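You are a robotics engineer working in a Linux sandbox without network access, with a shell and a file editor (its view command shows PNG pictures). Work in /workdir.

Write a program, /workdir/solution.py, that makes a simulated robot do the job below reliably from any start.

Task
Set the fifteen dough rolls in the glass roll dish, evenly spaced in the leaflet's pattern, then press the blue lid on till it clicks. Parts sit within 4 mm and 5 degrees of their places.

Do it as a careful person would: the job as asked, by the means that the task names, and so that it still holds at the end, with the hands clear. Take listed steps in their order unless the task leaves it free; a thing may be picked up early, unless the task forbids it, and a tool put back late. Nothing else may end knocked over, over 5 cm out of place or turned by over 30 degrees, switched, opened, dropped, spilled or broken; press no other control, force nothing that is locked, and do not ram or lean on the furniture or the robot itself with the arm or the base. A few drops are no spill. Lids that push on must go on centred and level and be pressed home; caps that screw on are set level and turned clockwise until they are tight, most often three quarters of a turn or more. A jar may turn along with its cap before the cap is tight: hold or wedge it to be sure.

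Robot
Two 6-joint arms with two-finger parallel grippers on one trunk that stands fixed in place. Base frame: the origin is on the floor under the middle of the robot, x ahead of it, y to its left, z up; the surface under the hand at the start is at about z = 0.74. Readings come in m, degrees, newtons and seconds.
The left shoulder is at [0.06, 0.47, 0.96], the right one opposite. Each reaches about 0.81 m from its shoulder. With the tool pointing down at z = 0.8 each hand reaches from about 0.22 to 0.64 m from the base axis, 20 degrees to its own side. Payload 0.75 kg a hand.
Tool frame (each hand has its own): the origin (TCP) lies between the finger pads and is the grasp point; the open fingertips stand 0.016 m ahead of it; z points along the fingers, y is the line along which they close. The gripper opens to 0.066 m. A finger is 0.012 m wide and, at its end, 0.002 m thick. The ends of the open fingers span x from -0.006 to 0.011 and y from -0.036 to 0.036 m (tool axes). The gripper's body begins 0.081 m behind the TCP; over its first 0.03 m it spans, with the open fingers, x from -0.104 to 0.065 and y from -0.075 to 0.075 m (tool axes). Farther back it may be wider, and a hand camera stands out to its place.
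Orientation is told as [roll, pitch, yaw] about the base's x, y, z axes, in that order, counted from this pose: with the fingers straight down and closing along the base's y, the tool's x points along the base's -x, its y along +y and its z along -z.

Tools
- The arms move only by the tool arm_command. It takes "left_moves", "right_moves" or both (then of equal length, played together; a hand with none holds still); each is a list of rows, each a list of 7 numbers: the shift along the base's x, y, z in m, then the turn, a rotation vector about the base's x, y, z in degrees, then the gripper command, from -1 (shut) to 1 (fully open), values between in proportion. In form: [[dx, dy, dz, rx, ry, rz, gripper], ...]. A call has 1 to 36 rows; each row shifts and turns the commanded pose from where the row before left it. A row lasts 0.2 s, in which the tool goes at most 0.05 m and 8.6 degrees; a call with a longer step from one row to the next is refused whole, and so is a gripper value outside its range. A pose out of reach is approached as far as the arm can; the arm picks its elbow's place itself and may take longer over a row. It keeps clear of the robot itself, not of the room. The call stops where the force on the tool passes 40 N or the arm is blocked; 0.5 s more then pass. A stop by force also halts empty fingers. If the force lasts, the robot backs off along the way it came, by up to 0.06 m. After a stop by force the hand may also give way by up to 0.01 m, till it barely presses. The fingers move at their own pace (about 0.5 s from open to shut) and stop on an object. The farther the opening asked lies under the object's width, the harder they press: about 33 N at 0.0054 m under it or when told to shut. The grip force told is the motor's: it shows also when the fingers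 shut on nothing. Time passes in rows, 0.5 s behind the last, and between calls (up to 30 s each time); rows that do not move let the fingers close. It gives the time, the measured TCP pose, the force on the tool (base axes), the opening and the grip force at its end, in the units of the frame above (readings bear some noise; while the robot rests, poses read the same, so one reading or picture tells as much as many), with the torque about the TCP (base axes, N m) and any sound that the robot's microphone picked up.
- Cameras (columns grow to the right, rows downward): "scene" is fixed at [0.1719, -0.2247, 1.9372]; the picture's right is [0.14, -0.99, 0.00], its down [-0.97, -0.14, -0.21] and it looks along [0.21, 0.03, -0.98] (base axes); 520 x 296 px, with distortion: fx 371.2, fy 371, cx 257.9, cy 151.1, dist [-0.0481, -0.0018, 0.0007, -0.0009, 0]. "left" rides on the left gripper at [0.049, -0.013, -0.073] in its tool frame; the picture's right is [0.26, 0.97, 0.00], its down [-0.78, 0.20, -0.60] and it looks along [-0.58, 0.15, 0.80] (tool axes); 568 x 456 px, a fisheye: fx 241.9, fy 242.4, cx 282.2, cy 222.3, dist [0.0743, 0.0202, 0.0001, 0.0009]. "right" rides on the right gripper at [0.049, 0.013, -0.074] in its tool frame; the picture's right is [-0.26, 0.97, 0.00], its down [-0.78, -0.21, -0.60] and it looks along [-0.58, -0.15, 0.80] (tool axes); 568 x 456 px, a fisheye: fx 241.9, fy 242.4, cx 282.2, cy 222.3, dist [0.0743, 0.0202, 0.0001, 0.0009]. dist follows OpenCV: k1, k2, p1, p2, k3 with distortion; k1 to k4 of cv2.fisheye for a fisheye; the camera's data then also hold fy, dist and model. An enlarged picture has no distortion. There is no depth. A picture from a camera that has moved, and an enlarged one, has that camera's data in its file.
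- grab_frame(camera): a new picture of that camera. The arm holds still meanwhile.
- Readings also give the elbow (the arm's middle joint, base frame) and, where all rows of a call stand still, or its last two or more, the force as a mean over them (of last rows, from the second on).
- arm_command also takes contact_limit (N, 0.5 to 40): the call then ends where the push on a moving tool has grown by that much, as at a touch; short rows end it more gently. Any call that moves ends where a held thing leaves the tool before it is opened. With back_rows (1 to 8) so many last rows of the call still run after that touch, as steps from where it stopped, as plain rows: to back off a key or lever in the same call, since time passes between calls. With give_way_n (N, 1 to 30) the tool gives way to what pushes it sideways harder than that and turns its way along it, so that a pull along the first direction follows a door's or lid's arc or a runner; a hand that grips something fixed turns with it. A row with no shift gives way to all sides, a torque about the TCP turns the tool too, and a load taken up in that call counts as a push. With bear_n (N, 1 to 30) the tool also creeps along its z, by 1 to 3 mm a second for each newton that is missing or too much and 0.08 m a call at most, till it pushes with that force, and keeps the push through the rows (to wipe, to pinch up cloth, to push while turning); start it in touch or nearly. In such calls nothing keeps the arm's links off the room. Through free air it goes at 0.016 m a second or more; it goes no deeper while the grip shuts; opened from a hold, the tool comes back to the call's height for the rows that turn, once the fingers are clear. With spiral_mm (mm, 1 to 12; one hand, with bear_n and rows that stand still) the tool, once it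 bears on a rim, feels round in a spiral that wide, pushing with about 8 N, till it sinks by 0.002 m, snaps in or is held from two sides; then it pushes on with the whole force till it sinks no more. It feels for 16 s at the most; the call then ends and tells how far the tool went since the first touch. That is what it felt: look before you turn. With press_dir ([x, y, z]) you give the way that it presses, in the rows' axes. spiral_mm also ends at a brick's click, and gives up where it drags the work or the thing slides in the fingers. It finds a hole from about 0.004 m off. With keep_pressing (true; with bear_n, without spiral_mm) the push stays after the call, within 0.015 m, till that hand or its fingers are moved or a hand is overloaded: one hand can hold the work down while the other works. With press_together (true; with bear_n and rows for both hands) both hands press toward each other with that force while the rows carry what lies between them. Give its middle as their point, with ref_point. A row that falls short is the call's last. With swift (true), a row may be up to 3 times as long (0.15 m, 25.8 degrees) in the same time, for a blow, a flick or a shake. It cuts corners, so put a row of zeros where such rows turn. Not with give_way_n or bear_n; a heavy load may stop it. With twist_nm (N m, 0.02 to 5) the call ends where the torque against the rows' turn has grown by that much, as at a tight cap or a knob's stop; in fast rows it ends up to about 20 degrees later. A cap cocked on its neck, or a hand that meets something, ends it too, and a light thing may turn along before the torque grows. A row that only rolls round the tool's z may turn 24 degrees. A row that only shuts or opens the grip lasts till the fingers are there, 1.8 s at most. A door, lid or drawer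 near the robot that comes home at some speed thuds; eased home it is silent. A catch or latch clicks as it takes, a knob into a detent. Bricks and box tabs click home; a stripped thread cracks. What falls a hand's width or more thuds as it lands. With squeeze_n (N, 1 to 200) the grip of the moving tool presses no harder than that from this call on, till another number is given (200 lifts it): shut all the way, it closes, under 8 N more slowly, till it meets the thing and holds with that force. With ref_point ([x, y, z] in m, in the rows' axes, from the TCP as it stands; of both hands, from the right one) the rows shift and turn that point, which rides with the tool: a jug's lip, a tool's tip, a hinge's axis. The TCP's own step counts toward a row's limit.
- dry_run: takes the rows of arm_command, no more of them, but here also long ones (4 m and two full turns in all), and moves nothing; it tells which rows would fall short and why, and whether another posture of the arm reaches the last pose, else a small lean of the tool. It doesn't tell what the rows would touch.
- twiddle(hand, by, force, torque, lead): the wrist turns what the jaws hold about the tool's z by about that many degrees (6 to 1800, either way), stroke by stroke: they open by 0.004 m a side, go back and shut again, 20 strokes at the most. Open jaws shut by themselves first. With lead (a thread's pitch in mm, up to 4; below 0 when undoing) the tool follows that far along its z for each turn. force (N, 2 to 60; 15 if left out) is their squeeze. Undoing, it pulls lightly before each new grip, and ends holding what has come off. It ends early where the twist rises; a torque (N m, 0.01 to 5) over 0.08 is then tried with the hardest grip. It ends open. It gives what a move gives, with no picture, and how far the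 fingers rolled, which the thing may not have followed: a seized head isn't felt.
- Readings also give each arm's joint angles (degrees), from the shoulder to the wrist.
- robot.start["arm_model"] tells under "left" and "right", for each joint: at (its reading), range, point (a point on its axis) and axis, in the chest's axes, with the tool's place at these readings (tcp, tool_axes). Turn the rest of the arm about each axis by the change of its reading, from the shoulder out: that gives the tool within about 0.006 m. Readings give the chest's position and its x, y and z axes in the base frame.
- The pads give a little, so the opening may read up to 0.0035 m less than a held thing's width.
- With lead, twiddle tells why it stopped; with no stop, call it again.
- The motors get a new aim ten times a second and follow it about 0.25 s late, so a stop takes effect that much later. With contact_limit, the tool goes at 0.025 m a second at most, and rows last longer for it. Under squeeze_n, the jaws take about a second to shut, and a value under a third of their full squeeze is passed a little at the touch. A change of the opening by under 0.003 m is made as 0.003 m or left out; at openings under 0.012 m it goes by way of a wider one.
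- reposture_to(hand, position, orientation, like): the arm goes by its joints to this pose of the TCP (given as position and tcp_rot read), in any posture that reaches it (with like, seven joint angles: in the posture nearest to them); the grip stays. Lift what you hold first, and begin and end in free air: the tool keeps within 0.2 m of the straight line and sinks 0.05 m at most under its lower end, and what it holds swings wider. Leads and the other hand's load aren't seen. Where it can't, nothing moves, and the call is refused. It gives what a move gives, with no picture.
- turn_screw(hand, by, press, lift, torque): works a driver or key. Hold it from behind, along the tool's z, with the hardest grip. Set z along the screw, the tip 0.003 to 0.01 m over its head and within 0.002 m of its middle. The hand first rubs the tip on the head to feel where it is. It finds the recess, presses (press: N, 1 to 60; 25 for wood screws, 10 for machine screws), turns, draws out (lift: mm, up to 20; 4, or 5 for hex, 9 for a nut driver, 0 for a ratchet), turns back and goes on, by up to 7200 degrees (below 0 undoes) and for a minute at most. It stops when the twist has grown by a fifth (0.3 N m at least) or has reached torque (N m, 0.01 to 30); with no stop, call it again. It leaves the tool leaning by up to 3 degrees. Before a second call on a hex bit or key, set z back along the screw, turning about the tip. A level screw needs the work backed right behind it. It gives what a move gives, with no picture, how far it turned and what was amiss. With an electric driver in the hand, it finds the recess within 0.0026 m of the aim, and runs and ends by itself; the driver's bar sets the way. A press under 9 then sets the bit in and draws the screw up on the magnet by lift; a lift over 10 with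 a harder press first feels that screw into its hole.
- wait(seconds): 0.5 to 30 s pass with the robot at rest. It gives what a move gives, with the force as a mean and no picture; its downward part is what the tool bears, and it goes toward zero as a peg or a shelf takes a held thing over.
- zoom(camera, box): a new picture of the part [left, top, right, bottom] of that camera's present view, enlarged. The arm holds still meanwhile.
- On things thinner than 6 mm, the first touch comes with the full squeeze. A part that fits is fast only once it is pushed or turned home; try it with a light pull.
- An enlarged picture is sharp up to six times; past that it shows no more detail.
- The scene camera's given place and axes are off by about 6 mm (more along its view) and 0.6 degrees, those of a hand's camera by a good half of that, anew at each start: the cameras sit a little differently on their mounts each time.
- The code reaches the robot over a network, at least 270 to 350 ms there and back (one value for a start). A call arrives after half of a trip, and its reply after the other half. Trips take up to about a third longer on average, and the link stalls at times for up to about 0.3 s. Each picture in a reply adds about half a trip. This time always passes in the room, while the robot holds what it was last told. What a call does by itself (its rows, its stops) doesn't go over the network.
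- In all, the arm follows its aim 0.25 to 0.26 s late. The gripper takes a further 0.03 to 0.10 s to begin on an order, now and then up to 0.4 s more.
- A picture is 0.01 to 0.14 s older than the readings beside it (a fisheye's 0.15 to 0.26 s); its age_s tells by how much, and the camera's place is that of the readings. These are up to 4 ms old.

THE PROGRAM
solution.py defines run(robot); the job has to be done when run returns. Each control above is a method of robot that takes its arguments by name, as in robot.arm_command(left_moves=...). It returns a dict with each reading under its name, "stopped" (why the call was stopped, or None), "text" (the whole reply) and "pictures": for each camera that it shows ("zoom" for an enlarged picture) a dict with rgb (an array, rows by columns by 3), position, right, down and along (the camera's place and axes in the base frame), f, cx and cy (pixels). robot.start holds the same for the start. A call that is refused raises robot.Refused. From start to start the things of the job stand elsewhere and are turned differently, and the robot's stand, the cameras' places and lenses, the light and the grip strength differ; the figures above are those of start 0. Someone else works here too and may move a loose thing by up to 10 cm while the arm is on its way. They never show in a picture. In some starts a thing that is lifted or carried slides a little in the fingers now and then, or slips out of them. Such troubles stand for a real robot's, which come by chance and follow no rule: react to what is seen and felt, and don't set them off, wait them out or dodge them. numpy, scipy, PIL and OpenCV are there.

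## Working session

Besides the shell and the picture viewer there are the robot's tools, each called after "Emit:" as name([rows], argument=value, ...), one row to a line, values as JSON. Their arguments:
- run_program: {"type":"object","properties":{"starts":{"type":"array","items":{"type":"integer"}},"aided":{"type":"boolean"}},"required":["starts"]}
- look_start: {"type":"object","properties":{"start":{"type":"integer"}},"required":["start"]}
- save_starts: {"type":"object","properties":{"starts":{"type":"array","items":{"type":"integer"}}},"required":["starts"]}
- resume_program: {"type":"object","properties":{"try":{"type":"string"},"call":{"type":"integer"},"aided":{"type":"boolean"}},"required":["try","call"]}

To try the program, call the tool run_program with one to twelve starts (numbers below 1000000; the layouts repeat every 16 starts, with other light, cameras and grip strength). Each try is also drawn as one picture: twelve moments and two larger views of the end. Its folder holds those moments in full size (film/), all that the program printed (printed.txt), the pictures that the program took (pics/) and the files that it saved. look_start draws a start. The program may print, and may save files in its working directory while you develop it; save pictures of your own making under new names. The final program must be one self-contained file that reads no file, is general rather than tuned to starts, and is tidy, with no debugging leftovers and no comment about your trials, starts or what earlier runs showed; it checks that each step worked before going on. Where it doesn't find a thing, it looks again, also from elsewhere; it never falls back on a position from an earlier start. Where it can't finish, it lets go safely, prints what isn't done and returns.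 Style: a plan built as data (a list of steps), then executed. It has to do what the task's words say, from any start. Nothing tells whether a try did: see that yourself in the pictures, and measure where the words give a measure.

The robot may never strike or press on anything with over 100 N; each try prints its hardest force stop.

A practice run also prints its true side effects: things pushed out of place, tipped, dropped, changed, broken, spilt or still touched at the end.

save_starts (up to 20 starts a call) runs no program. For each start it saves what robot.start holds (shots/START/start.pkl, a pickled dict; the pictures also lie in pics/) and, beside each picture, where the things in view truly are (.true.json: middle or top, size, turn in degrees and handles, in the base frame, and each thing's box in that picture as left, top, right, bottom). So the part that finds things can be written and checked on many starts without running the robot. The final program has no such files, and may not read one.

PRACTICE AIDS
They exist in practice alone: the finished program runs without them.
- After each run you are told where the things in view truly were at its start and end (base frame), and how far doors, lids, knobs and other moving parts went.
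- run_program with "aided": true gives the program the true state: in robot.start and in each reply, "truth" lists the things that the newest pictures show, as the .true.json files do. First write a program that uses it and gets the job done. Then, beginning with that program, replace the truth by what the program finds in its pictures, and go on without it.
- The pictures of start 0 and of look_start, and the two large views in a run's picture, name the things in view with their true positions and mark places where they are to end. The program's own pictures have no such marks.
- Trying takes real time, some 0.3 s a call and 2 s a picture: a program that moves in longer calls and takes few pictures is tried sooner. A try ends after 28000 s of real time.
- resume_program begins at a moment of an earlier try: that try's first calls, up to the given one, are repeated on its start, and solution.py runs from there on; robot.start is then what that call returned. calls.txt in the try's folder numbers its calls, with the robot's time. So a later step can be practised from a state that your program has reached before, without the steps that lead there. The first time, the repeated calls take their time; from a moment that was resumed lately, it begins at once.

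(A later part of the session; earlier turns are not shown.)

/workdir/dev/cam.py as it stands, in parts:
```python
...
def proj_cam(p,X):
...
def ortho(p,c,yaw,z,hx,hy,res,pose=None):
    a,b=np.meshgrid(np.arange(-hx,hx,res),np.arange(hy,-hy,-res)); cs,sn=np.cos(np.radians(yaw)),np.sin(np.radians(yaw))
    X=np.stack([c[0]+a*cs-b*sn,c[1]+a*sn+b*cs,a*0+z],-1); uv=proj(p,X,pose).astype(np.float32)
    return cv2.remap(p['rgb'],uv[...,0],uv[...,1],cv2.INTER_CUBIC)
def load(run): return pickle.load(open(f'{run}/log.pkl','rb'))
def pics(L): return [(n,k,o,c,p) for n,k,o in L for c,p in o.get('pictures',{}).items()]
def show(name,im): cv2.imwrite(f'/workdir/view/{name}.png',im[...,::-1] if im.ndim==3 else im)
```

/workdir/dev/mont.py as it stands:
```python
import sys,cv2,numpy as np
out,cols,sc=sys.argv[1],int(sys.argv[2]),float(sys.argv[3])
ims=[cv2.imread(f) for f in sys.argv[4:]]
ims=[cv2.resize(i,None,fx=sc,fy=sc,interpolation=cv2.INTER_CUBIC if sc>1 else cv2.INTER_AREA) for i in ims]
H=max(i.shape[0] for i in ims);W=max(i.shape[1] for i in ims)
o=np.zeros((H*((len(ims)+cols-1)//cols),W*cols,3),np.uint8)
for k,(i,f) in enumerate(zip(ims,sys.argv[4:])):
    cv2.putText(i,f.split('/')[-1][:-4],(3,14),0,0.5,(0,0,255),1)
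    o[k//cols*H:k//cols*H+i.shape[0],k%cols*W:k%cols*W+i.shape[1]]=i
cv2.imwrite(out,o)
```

Emit:
run_program(starts=[0,14], aided=true)

```text
start 0: the program ran to its end; ended at 202 s after 136 calls; force stops 0; side effects: none; picture: runs/004_start0/film.png
truly, at the start (base frame, m): glass roll dish middle [0.353, -0.263, 0.767], turned -91.0 degrees; rye dough roll middle [0.462, 0.161, 0.77], turned 60.0 degrees; white dough roll middle [0.258, -0.015, 0.77], turned 129.0 degrees; poppy seed dough roll middle [0.535, 0.167, 0.77], turned 90.0 degrees; white dough roll middle [0.509, 0.249, 0.758], turned -139.0 degrees; rye dough roll middle [0.25, 0.096, 0.77], turned 77.0 degrees; white dough roll middle [0.541, -0.176, 0.758], turned 112.0 degrees; poppy seed dough roll middle [0.436, 0.07, 0.77], turned 97.0 degrees; rye dough roll middle [0.269, 0.236, 0.758], turned -99.0 degrees; poppy seed dough roll middle [0.622, 0.094, 0.758], turned -128.0 degrees; white dough roll middle [0.453, -0.014, 0.77], turned 158.0 degrees; rye dough roll middle [0.333, 0.004, 0.77], turned 0.0 degrees; white dough roll middle [0.427, 0.233, 0.758], turned -89.0 degrees; poppy seed dough roll middle [0.338, 0.255, 0.758], turned -2.0 degrees; white dough roll middle [0.529, 0.065, 0.77], turned -157.0 degrees; rye dough roll middle [0.566, -0.043, 0.758], turned -24.0 degrees
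truly, at the end (base frame, m): glass roll dish middle [0.353, -0.263, 0.767], turned -91.0 degrees; rye dough roll middle [0.462, 0.161, 0.77], turned 60.0 degrees; white dough roll middle [0.258, -0.015, 0.77], turned 129.0 degrees; poppy seed dough roll middle [0.535, 0.167, 0.77], turned 90.0 degrees; white dough roll middle [0.509, 0.249, 0.758], turned -139.0 degrees; rye dough roll middle [0.25, 0.096, 0.77], turned 77.0 degrees; white dough roll middle [0.541, -0.176, 0.758], turned 112.0 degrees; poppy seed dough roll middle [0.436, 0.07, 0.77], turned 97.0 degrees; rye dough roll middle [0.269, 0.236, 0.758], turned -99.0 degrees; poppy seed dough roll middle [0.622, 0.094, 0.758], turned -128.0 degrees; white dough roll middle [0.453, -0.014, 0.77], turned 158.0 degrees; rye dough roll middle [0.333, 0.004, 0.77], turned 0.0 degrees; white dough roll middle [0.427, 0.233, 0.758], turned -89.0 degrees; poppy seed dough roll middle [0.338, 0.255, 0.758], turned -2.0 degrees; white dough roll middle [0.529, 0.065, 0.77], turned -157.0 degrees; rye dough roll middle [0.566, -0.043, 0.758], turned -24.0 degrees
 cmd [ 0.36 -0.2   0.88] [ 0.  0. 28.] err [ -2.3 -22.    6.5] [ 2.3 -1.6  1.6] F [-6.1, -4.0, -0.5] w 0.066 None t 150.7 []
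right cmd [ 0.36 -0.2   0.88] [ 0.  0. 20.] err [ -1.  -22.3   6.6] [ 2.2 -1.9  1.7] F [-1.9, -1.3, -1.6] w 0.066 None t 152.4 []
right cmd [ 0.36 -0.2   0.88] [ 0.  0. 12.] err [ -1.  -22.1   6.8] [ 1.8 -2.2  1.5] F [-2.0, -1.6, 0.1] w 0.066 None t 154.2 []
right cmd [ 0.36 -0.2   0.88] [ 0.  0. 20.] err [ -0.9 -21.8   6.8] [ 1.9 -2.3  1.4] F [-2.7, -1.2, -0.7] w 0.066 None t 155.9 []
right cmd [ 0.35 -0.5   1.  ] [0. 0. 0.] err [ -4.  -17.9   4.9] [ 2.  -2.   1.5] F [0.0, -0.5, -5.1] w 0.066 None t 159.6 []
left cmd [0.4008 0.0525 0.9654] [-13.   -4.6  -3.7] err [-4.2  4.5 -2. ] [ 0.1  0.5 -0. ] F [-6.1, 7.9, -0.8] w 0.066 None t 162.6 []
left cmd [0.3309 0.1599 0.9335] [ 12.7  -4.5 -55.4] err [-2.5  1.9 -4. ] [-0.   1.7  0.3] F [5.8, -7.2, 0.1] w 0.066 None t 166.3 []
left cmd [0.4176 0.193  0.9871] [ 13.  -14.4 -43.6] err [-4.2  4.5 -9.5] [ 0.5  2.2 -0.7] F [0.0, -0.6, -2.4] w 0.066 None t 168.8 []
left cmd [0.3987 0.2373 0.993 ] [  1.7  21.6 -15.1] err [-3.8 -0.1  1.3] [-0.6  0.5 -0. ] F [-9.1, 5.6, -3.6] w 0.066 None t 172.2 []
left cmd [0.3624 0.1215 0.9446] [ 1.5 22.   4.3] err [-2.8  2.2  0.1] [ 0.3  0.4 -0. ] F [-7.2, 6.4, -1.7] w 0.066 None t 174.8 []
left cmd [0.3632 0.2408 0.8844] [-11.2  -9.6 -24.6] err [-4.2  0.7 -0.1] [-0.1  1.5 -0. ] F [7.0, -4.8, -1.8] w 0.066 None t 178.1 []
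left cmd [0.3034 0.237  0.9758] [-14.5  -8.  -36.8] err [-2.9  2.2 -3.9] [-0.1  1.8  0.1] F [0.7, -0.3, -5.6] w 0.066 None t 180.7 []
left cmd [0.321  0.2024 0.9083] [13.2  8.3  1.5] err [-3.8  3.4  1.7] [-0.7  0.   0.2] F [-4.2, 6.1, -1.3] w 0.066 None t 184.2 []
left cmd [0.4352 0.2263 0.9244] [  1.4  16.9 -40. ] err [-5.1 -1.2 -0.2] [-0.7  0.9  0.2] F [-8.0, 5.0, -0.3] w 0.066 None t 187.3 []
left cmd [0.3784 0.1498 0.8622] [ 2.8  2.3 -3.5] err [-4.5  2.3 -5. ] [0.3 1.1 0.1] F [6.6, -7.0, -0.9] w 0.066 None t 190.4 []
left cmd [0.3504 0.2232 0.9409] [ -9.5  16.5 -17.2] err [-1.7  0.8 -3.8] [0.  0.8 0.6] F [4.9, -4.2, -2.0] w 0.066 None t 193.0 []
left cmd [0.3086 0.105  0.9551] [ 12.6 -15.    8.4] err [-4.   2.2  0.3] [-0.4 -0.1 -0.5] F [-3.9, 8.4, -2.5] w 0.066 None t 196.3 []
left cmd [0.3603 0.2434 0.9447] [  9.9   8.  -16. ] err [-0.5  1.3 -1.9] [-0.5  0.8  0. ] F [6.5, -5.7, -1.5] w 0.066 None t 199.2 []
left cmd [0.3457 0.1467 0.965 ] [ 10.7  15.2 -11.1] err [-2.5  2.4  4.3] [-0.5  0.1  0.1] F [-6.8, 8.3, -3.8] w 0.066 None t 201.7 []

start 14: the program ran to its end; ended at 17 s after 13 calls; force stops 0; side effects: none; picture: runs/004_start14/film.png
truly, at the start (base frame, m): glass roll dish middle [0.361, -0.153, 0.767], turned -86.0 degrees; rye dough roll middle [0.294, 0.204, 0.77], turned 155.0 degrees; white dough roll middle [0.245, 0.118, 0.77], turned -40.0 degrees; poppy seed dough roll middle [0.536, 0.041, 0.758], turned 102.0 degrees; white dough roll middle [0.612, 0.299, 0.758], turned 31.0 degrees; rye dough roll middle [0.287, 0.347, 0.758], turned 55.0 degrees; white dough roll middle [0.456, 0.119, 0.77], turned 160.0 degrees; poppy seed dough roll middle [0.339, 0.108, 0.77], turned -70.0 degrees; rye dough roll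 middle [0.51, 0.364, 0.758], turned -169.0 degrees; poppy seed dough roll middle [0.631, 0.182, 0.758], turned 143.0 degrees; white dough roll middle [0.373, 0.27, 0.77], turned 169.0 degrees; rye dough roll middle [0.255, 0.277, 0.77], turned -75.0 degrees; white dough roll middle [0.523, 0.294, 0.77], turned -123.0 degrees; poppy seed dough roll middle [0.361, 0.342, 0.758], turned 116.0 degrees; white dough roll middle [0.623, 0.115, 0.758], turned -112.0 degrees; rye dough roll middle [0.407, 0.195, 0.77], turned 53.0 degrees
truly, at the end (base frame, m): glass roll dish middle [0.361, -0.153, 0.767], turned -86.0 degrees; rye dough roll middle [0.294, 0.204, 0.77], turned 155.0 degrees; white dough roll middle [0.245, 0.118, 0.77], turned -40.0 degrees; poppy seed dough roll middle [0.536, 0.041, 0.758], turned 102.0 degrees; white dough roll middle [0.612, 0.299, 0.758], turned 31.0 degrees; rye dough roll middle [0.287, 0.347, 0.758], turned 55.0 degrees; white dough roll middle [0.456, 0.119, 0.77], turned 160.0 degrees; poppy seed dough roll middle [0.339, 0.108, 0.77], turned -70.0 degrees; rye dough roll middle [0.51, 0.364, 0.758], turned -169.0 degrees; poppy seed dough roll middle [0.631, 0.182, 0.758], turned 143.0 degrees; white dough roll middle [0.373, 0.27, 0.77], turned 169.0 degrees; rye dough roll middle [0.255, 0.277, 0.77], turned -75.0 degrees; white dough roll middle [0.523, 0.294, 0.77], turned -123.0 degrees; poppy seed dough roll middle [0.361, 0.342, 0.758], turned 116.0 degrees; white dough roll middle [0.623, 0.115, 0.758], turned -112.0 degrees; rye dough roll middle [0.407, 0.195, 0.77], turned 53.0 degrees
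left cmd [0.3  0.45 1.1 ] [0. 0. 0.] err [4.3 2.1 4.3] [-0.2 -0.2 -0. ] F [4.3, -1.3, 2.1] w 0.0659 None t 2.7 []
right cmd [ 0.38 -0.1   0.92] [0. 0. 0.] err [-1.7  0.1  6. ] [ 0.4 -0.4  0.1] F [1.6, 1.5, 3.1] w 0.0659 None t 4.5 []
right cmd [ 0.38 -0.1   0.92] [0. 0. 0.] err [-1.8  0.   5.7] [ 0.4 -0.3  0.1] F [1.3, 1.4, 3.7] w 0.0659 None t 5.8 []
right cmd [ 0.38 -0.1   0.92] [  0.   0. -70.] err [-1.6 -2.8  1.7] [-1.  -0.4  0.3] F [-7.7, -8.0, -2.1] w 0.0659 None t 10.1 []
right cmd [ 0.4  -0.5   1.05] [0. 0. 0.] err [-2.   0.   3.8] [ 1.1  0.5 -0.1] F [-5.8, 0.5, -4.4] w 0.0659 None t 15.1 []
```

```bash
ls /workdir/runs
```

```text
002_start1
003_start0
004_start0
004_start14
```

```bash
cd /workdir && head -36 runs/004_start0/printed.txt | cut -c1-170; python3 dev/mont.py view/a.png 2 1.5 runs/004_start14/pics/*zoom.png; python3 dev/mont.py view/b.png 2 1.5 runs/004_start0/pics/*zoom.png
```

```text
left cmd [0.35 0.3  1.05] [0. 0. 0.] err [-1.1  2.1  1. ] [-0.   0.8  0.1] F [6.9, -3.8, 2.8] w 0.066 None t 2.7 []
right cmd [ 0.35 -0.7   1.  ] [  0.   0. -30.] err [-3.9  1.9 -0.1] [ 1.  -0.1 -0. ] F [-6.2, 5.6, -2.0] w 0.066 None t 7.5 []
right cmd [ 0.35 -0.26  1.  ] [0. 0. 0.] err [-3.  -2.7 -0.9] [0.4 0.  0.2] F [-6.0, -3.8, -4.8] w 0.066 None t 15.3 []
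right cmd [ 0.3584 -0.1535  0.84  ] [ -5.9  -9.1 -21.7] err [-5.1 -5.6  2.2] [-0.4 -0.2  0.2] F [-4.4, -6.2, 2.1] w 0.066 None t 18.0 []
right cmd [ 0.3261 -0.2921  0.9035] [ 1.2  1.8 31.7] err [-1.1  1.1 -3.5] [ 0.6  0.6 -0.1] F [6.2, 4.0, -2.6] w 0.066 None t 21.7 []
right cmd [ 0.3286 -0.0951  0.8444] [ 5.1  1.7 20.3] err [-4.3 -3.1 -4.2] [-0.1  0.2  0.2] F [-5.4, -7.6, 0.8] w 0.066 None t 24.8 []
right cmd [ 0.3197 -0.3467  0.9681] [14.  -2.5 32.3] err [-0.6 -1.8 -1.1] [ 0.8  0.9 -0.1] F [4.6, 1.9, -1.0] w 0.066 None t 28.5 []
right cmd [ 0.4227 -0.089   0.8536] [-13.8  -8.2  49. ] err [-3.8 -4.6 -3.2] [0.3 1.  0.7] F [-7.0, -8.7, 0.4] w 0.066 None t 32.4 []
right cmd [ 0.3138 -0.2642  0.9933] [ 1.  12.7 -1.6] err [-0.6  1.8 -2. ] [ 0.  -0.1  0.1] F [7.3, 5.7, 1.8] w 0.066 None t 36.2 []
right cmd [ 0.3961 -0.1112  0.8429] [ 7.5 24.6 37.3] err [-1.2 -5.4  0.3] [ 0.3  0.4 -1. ] F [-12.5, -10.2, 1.2] w 0.066 None t 39.5 []
right cmd [ 0.3393 -0.128   0.8565] [-1.6 21.3 -3.6] err [ 0.3 -5.4 -7.8] [-0.7  0.2 -0.1] F [9.9, 8.8, -3.6] w 0.066 None t 42.6 []
right cmd [ 0.3403 -0.3719  0.8431] [ 5.4 -6.5 -6.1] err [-3.1  0.5  0.6] [ 0.3  0.2 -0.1] F [6.5, 1.9, -2.9] w 0.066 None t 46.1 []
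right cmd [ 0.3688 -0.4003  0.9319] [-10.6   8.6  33. ] err [-3.  -2.4  0.1] [ 1.   0.7 -0.2] F [-5.6, -1.8, -1.8] w 0.066 None t 49.4 []
right cmd [ 0.3143 -0.2668  0.9511] [ -2.6 -13.   18.2] err [-2.6 -3.6  1.3] [0.3 0.4 0.1] F [5.0, 4.7, 0.6] w 0.066 None t 52.1 []
right cmd [ 0.3929 -0.2295  0.9911] [  2.6  21.1 -17.6] err [-2.1 -5.1 -0.8] [-0.1 -0.2 -0.1] F [-8.7, -4.7, -3.3] w 0.066 None t 55.6 []
right cmd [ 0.3195 -0.1213  0.9036] [-10.   22.1   1.3] err [-4.7 -5.1  2.6] [ 0.1  0.  -0.2] F [-7.3, -8.2, 0.4] w 0.066 None t 58.6 []
right cmd [ 0.4051 -0.1514  0.9813] [ 3.7 15.   1.4] err [ -1.9  -5.  -13.5] [-1.2  1.2 -0.3] F [0.0, -0.1, -4.5] w 0.066 None t 61.1 []
right cmd [ 0.3378 -0.0885  0.9085] [13.9 11.5 26. ] err [-0.3 -3.2 -2.5] [-0.1  0.3 -0.7] F [4.2, 5.0, 1.0] w 0.066 None t 63.8 []
right cmd [ 0.3161 -0.0687  0.912 ] [ 2.4  1.3 -8.7] err [ -1.4  -3.4 -10. ] [-0.9  0.2 -0. ] F [6.1, 9.9, -0.7] w 0.066 None t 67.0 []
right cmd [ 0.4265 -0.2077  0.8405] [ 3.5 -1.9 17.4] err [-0.1 -3.   1.5] [ 0.5 -0.4 -0.2] F [1.5, 0.8, 3.5] w 0.066 None t 70.1 []
right cmd [ 0.424  -0.2878  0.9854] [  3.7 -14.4  53.6] err [-2.6 -4.1 -9.4] [0.3 2.3 0.4] F [2.8, 0.5, -3.6] w 0.066 None t 73.2 []
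right cmd [ 0.3967 -0.051   0.8676] [-10.9  22.3  32.7] err [  3.5 -20.3   3.8] [ 3.  -0.5  1.4] F [-3.4, -3.0, 1.8] w 0.066 None t 76.5 []
right cmd [ 0.3092 -0.1405  0.9606] [ 12.7  13.5 -18.8] err [  1.7 -19.2   4.1] [-0.6 -3.4  0.5] F [7.1, 7.3, 0.2] w 0.066 None t 80.5 []
right cmd [ 0.3028 -0.4103  0.8445] [-7.6 19.4 18.5] err [  2.  -20.2  12.3] [ 3.6 -2.   1.2] F [1.2, 0.5, 2.4] w 0.066 None t 84.2 []
right cmd [ 0.3774 -0.1084  0.8599] [-6.6  8.4 57.3] err [ -0.8 -23.7   4.4] [3.  0.8 1.5] F [-7.7, -7.7, 0.4] w 0.066 None t 88.2 []
right cmd [ 0.3785 -0.4131  0.9681] [-8.  17.3  4.9] err [ -1.3 -21.    3. ] [ 2.4 -1.1  1.6] F [-0.2, -0.8, -5.5] w 0.066 None t 92.1 []
right cmd [ 0.4209 -0.1436  0.929 ] [-10.9 -12.6 -19.1] err [ -4.3 -21.7   4.3] [-0.3 -2.4  2.8] F [-6.1, -7.9, -1.5] w 0.066 None t 95.8 []
right cmd [ 0.3062 -0.3802  0.8761] [  6.4   7.4 -28.9] err [  0.2 -21.2   6.7] [-0.4 -3.2  1.2] F [7.3, 1.4, -0.9] w 0.066 None t 99.4 []
right cmd [ 0.3101 -0.0621  0.9309] [-8.9 -4.9 36.9] err [  0.2 -24.6   6.9] [ 2.3 -0.9  2.1] F [-3.8, -8.9, -1.7] w 0.066 None t 103.5 []
right cmd [ 0.3274 -0.2049  0.9952] [10.4 -5.4 14.4] err [  2.8 -19.9   4.6] [ 1.7 -2.3  1.2] F [5.2, 5.1, 0.5] w 0.066 None t 106.4 []
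right cmd [ 0.3868 -0.1133  0.8651] [-14.4 -12.2  13.8] err [  1.  -24.    5.6] [ 1.2 -1.6  2.7] F [-5.7, -8.4, 0.1] w 0.066 None t 109.3 []
right cmd [ 0.3849 -0.2095  0.8908] [14.7  8.2  4.2] err [  0.6 -21.    3.4] [ 1.3 -2.5  0.5] F [8.5, 5.0, -1.6] w 0.066 None t 112.4 []
right cmd [ 0.3771 -0.1442  0.9471] [ -7.1 -12.3   3.3] err [ -1.3 -21.8   7.2] [ 0.8 -2.3  2.6] F [-6.2, -6.4, -0.7] w 0.066 None t 115.1 []
right cmd [ 0.38 -0.2   0.88] [ 0.  0. 20.] err [  3.2 -17.5  10.2] [ 2.5 -2.6  1.3] F [1.9, 0.8, 3.5] w 0.066 None t 117.4 []
right cmd [ 0.36 -0.2   0.88] [ 0.  0. 20.] err [  2.9 -19.7   1.2] [ 1.8 -1.6  1.5] F [7.2, 6.0, -1.5] w 0.066 None t 118.9 []
right cmd [ 0.34 -0.2   0.88] [ 0.  0. 20.] err [  1.5 -20.5   1.9] [ 1.9 -1.5  1.5] F [7.2, 4.7, -1.7] w 0.066 None t 120.6 []
```

View /workdir/view/a.png

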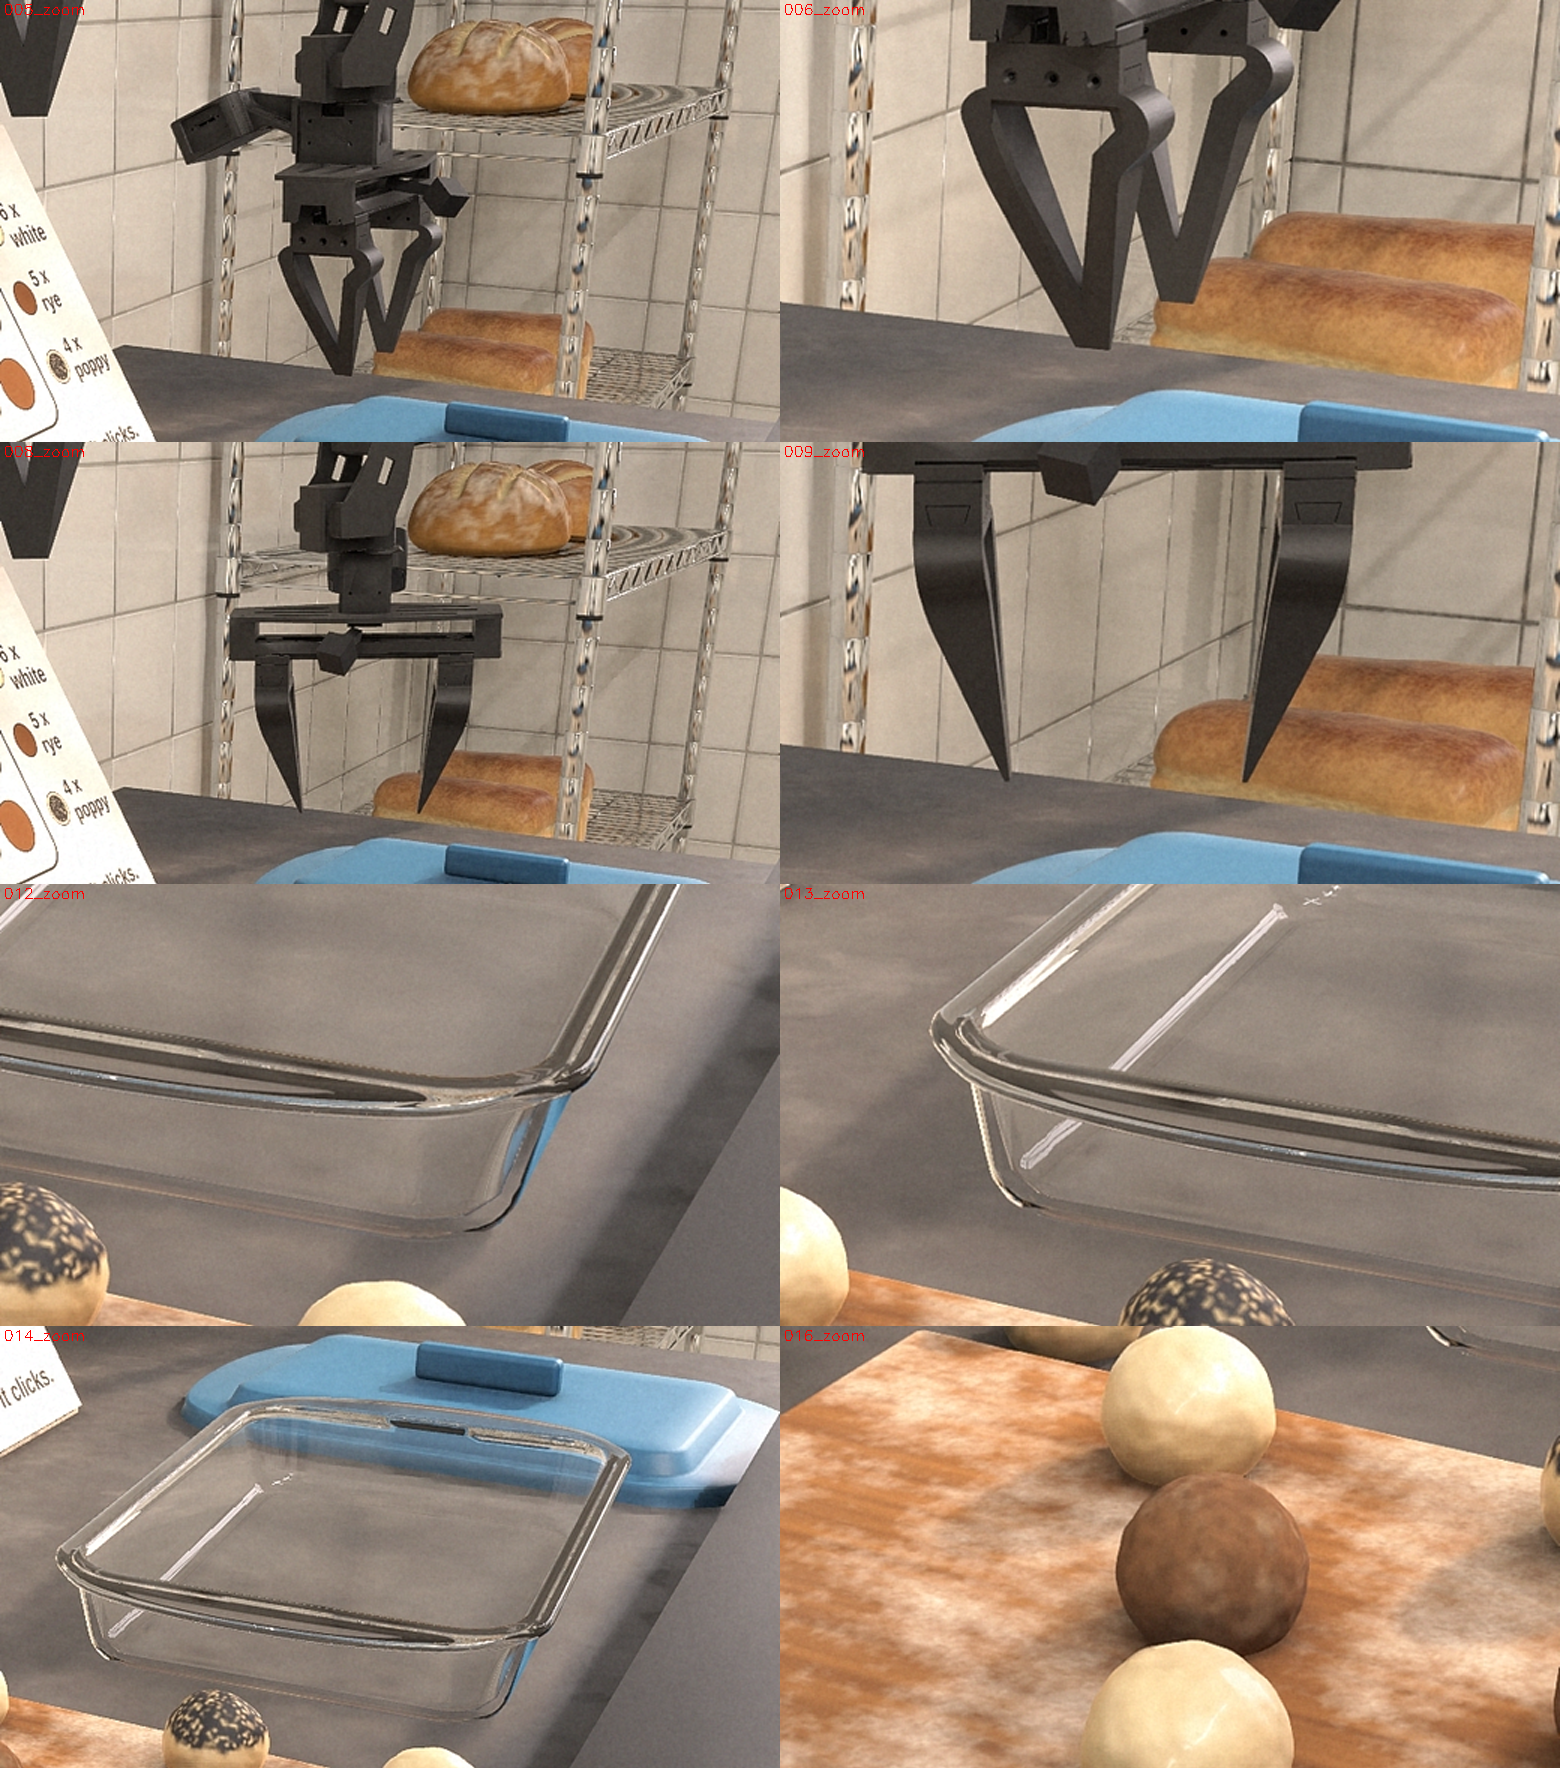

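```bash
cd /workdir && cat > dev/leaf2.py <<'E'
from cam import *
from scipy.optimize import least_squares
from scipy.ndimage import map_coordinates, gaussian_filter1d
L=load('runs/004_start0'); P=[x for x in pics(L) if x[0]=='zoom:leaf']
L3=load('runs/003_start0'); p0=pics(L3)[-1][4]
x=np.array([3.9564,0.3187,-0.2382,-0.3454,-6.6331,21.5951,1.1025])
def model(x,p,G):
    R=Ro.from_rotvec(x[:3]).as_matrix(); X=np.c_[G,G[:,0]*0]@R.T+x[3:6]; return proj_cam(p,X)
def samp(x,G):
    out=np.full(len(G),np.nan)
    for q in P:
        p=q[4]; uv=model(x,p,G); ok=(uv[:,0]>2)&(uv[:,0]<p['rgb'].shape[1]-3)&(uv[:,1]>2)&(uv[:,1]<p['rgb'].shape[0]-3)
        g=p['rgb'].astype(float).mean(2); v=map_coordinates(g,uv.T[::-1],order=1)/np.percentile(g,90)
        if ok.all(): return v
    return None
def line(x,c,d,half=0.07):
    s=np.linspace(-half,half,141); v=samp(x,np.array(c)+s[:,None]*np.array(d))
    if v is None: return None
    w=np.clip(min(v[:15].mean(),v[-15:].mean())-v,0,None); w[w<0.4*w.max()]=0
    return np.array(c)+np.array(d)*(w*s).sum()/w.sum(), (w>0.5*w.max()).sum()*(s[1]-s[0])
cs={}
for i,j in [(-1,1),(1,1),(-2,0),(2,0),(-1,-1),(1,-1)]:
    c=np.array([i,j*1.1025]); pts=[]
    for a in np.linspace(0,2*np.pi,60,endpoint=False):
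        d=np.array([np.cos(a),np.sin(a)]); r=line(x,c+0.39*d,d,0.06)
        if r: pts.append(r[0])
    pts=np.array(pts); f=least_squares(lambda q:np.linalg.norm(pts-q[:2],axis=1)-q[2],[*c,0.39]); print(i,j,f.x,len(pts),r and r[1])
for nm,c,d,t in [('L',[-2.72,0],[1,0],[0,1]),('R',[2.72,0],[1,0],[0,1]),('T',[0,1.845],[0,1],[2,0]),('B',[0,-1.845],[0,1],[2,0])]:
    r=[line(x,np.array(c)+np.array(t)*s,d,0.09) for s in np.linspace(-1,1,21)]; r=[q for q in r if q]
    print(nm,np.mean([q[0]@d for q in r]),np.std([q[0]@d for q in r]),np.mean([q[1] for q in r]))
D=[x for x in pics(L) if x[0]=='zoom:dish']
ims=[ortho(q[4],(0.353,-0.263),-91,0.795,0.21,0.13,1/4000) for q in D]
o=np.zeros_like(ims[0])
for im in ims:
    m=cv2.erode((im.sum(2)>0).astype(np.uint8),np.ones((7,7)))>0; o[m]=im[m]
show('b',o)
E
python3 dev/leaf2.py
```

```text
-1 1 [-0.9955  1.0941  0.3891] 60 0.0171428571428571
1 1 [1.0051 1.0943 0.3893] 60 0.017999999999999954
-2 0 [-1.9951 -0.0099  0.389 ] 60 0.019714285714285663
2 0 [ 2.0059 -0.0097  0.3892] 60 0.0171428571428571
-1 -1 [-0.9944 -1.1124  0.3887] 60 0.019714285714285663
1 -1 [ 1.005  -1.1121  0.3885] 60 0.019714285714285663
L -2.7137670319275475 0.001008266554197582 0.04059183673469366
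R 2.728587336202491 0.0006098122640683445 0.040591836734693666
T 1.8355979945374803 0.00039150438915166113 0.04059183673469366
B -1.8604721895954677 0.0003606991768637934 0.04126530612244877
```

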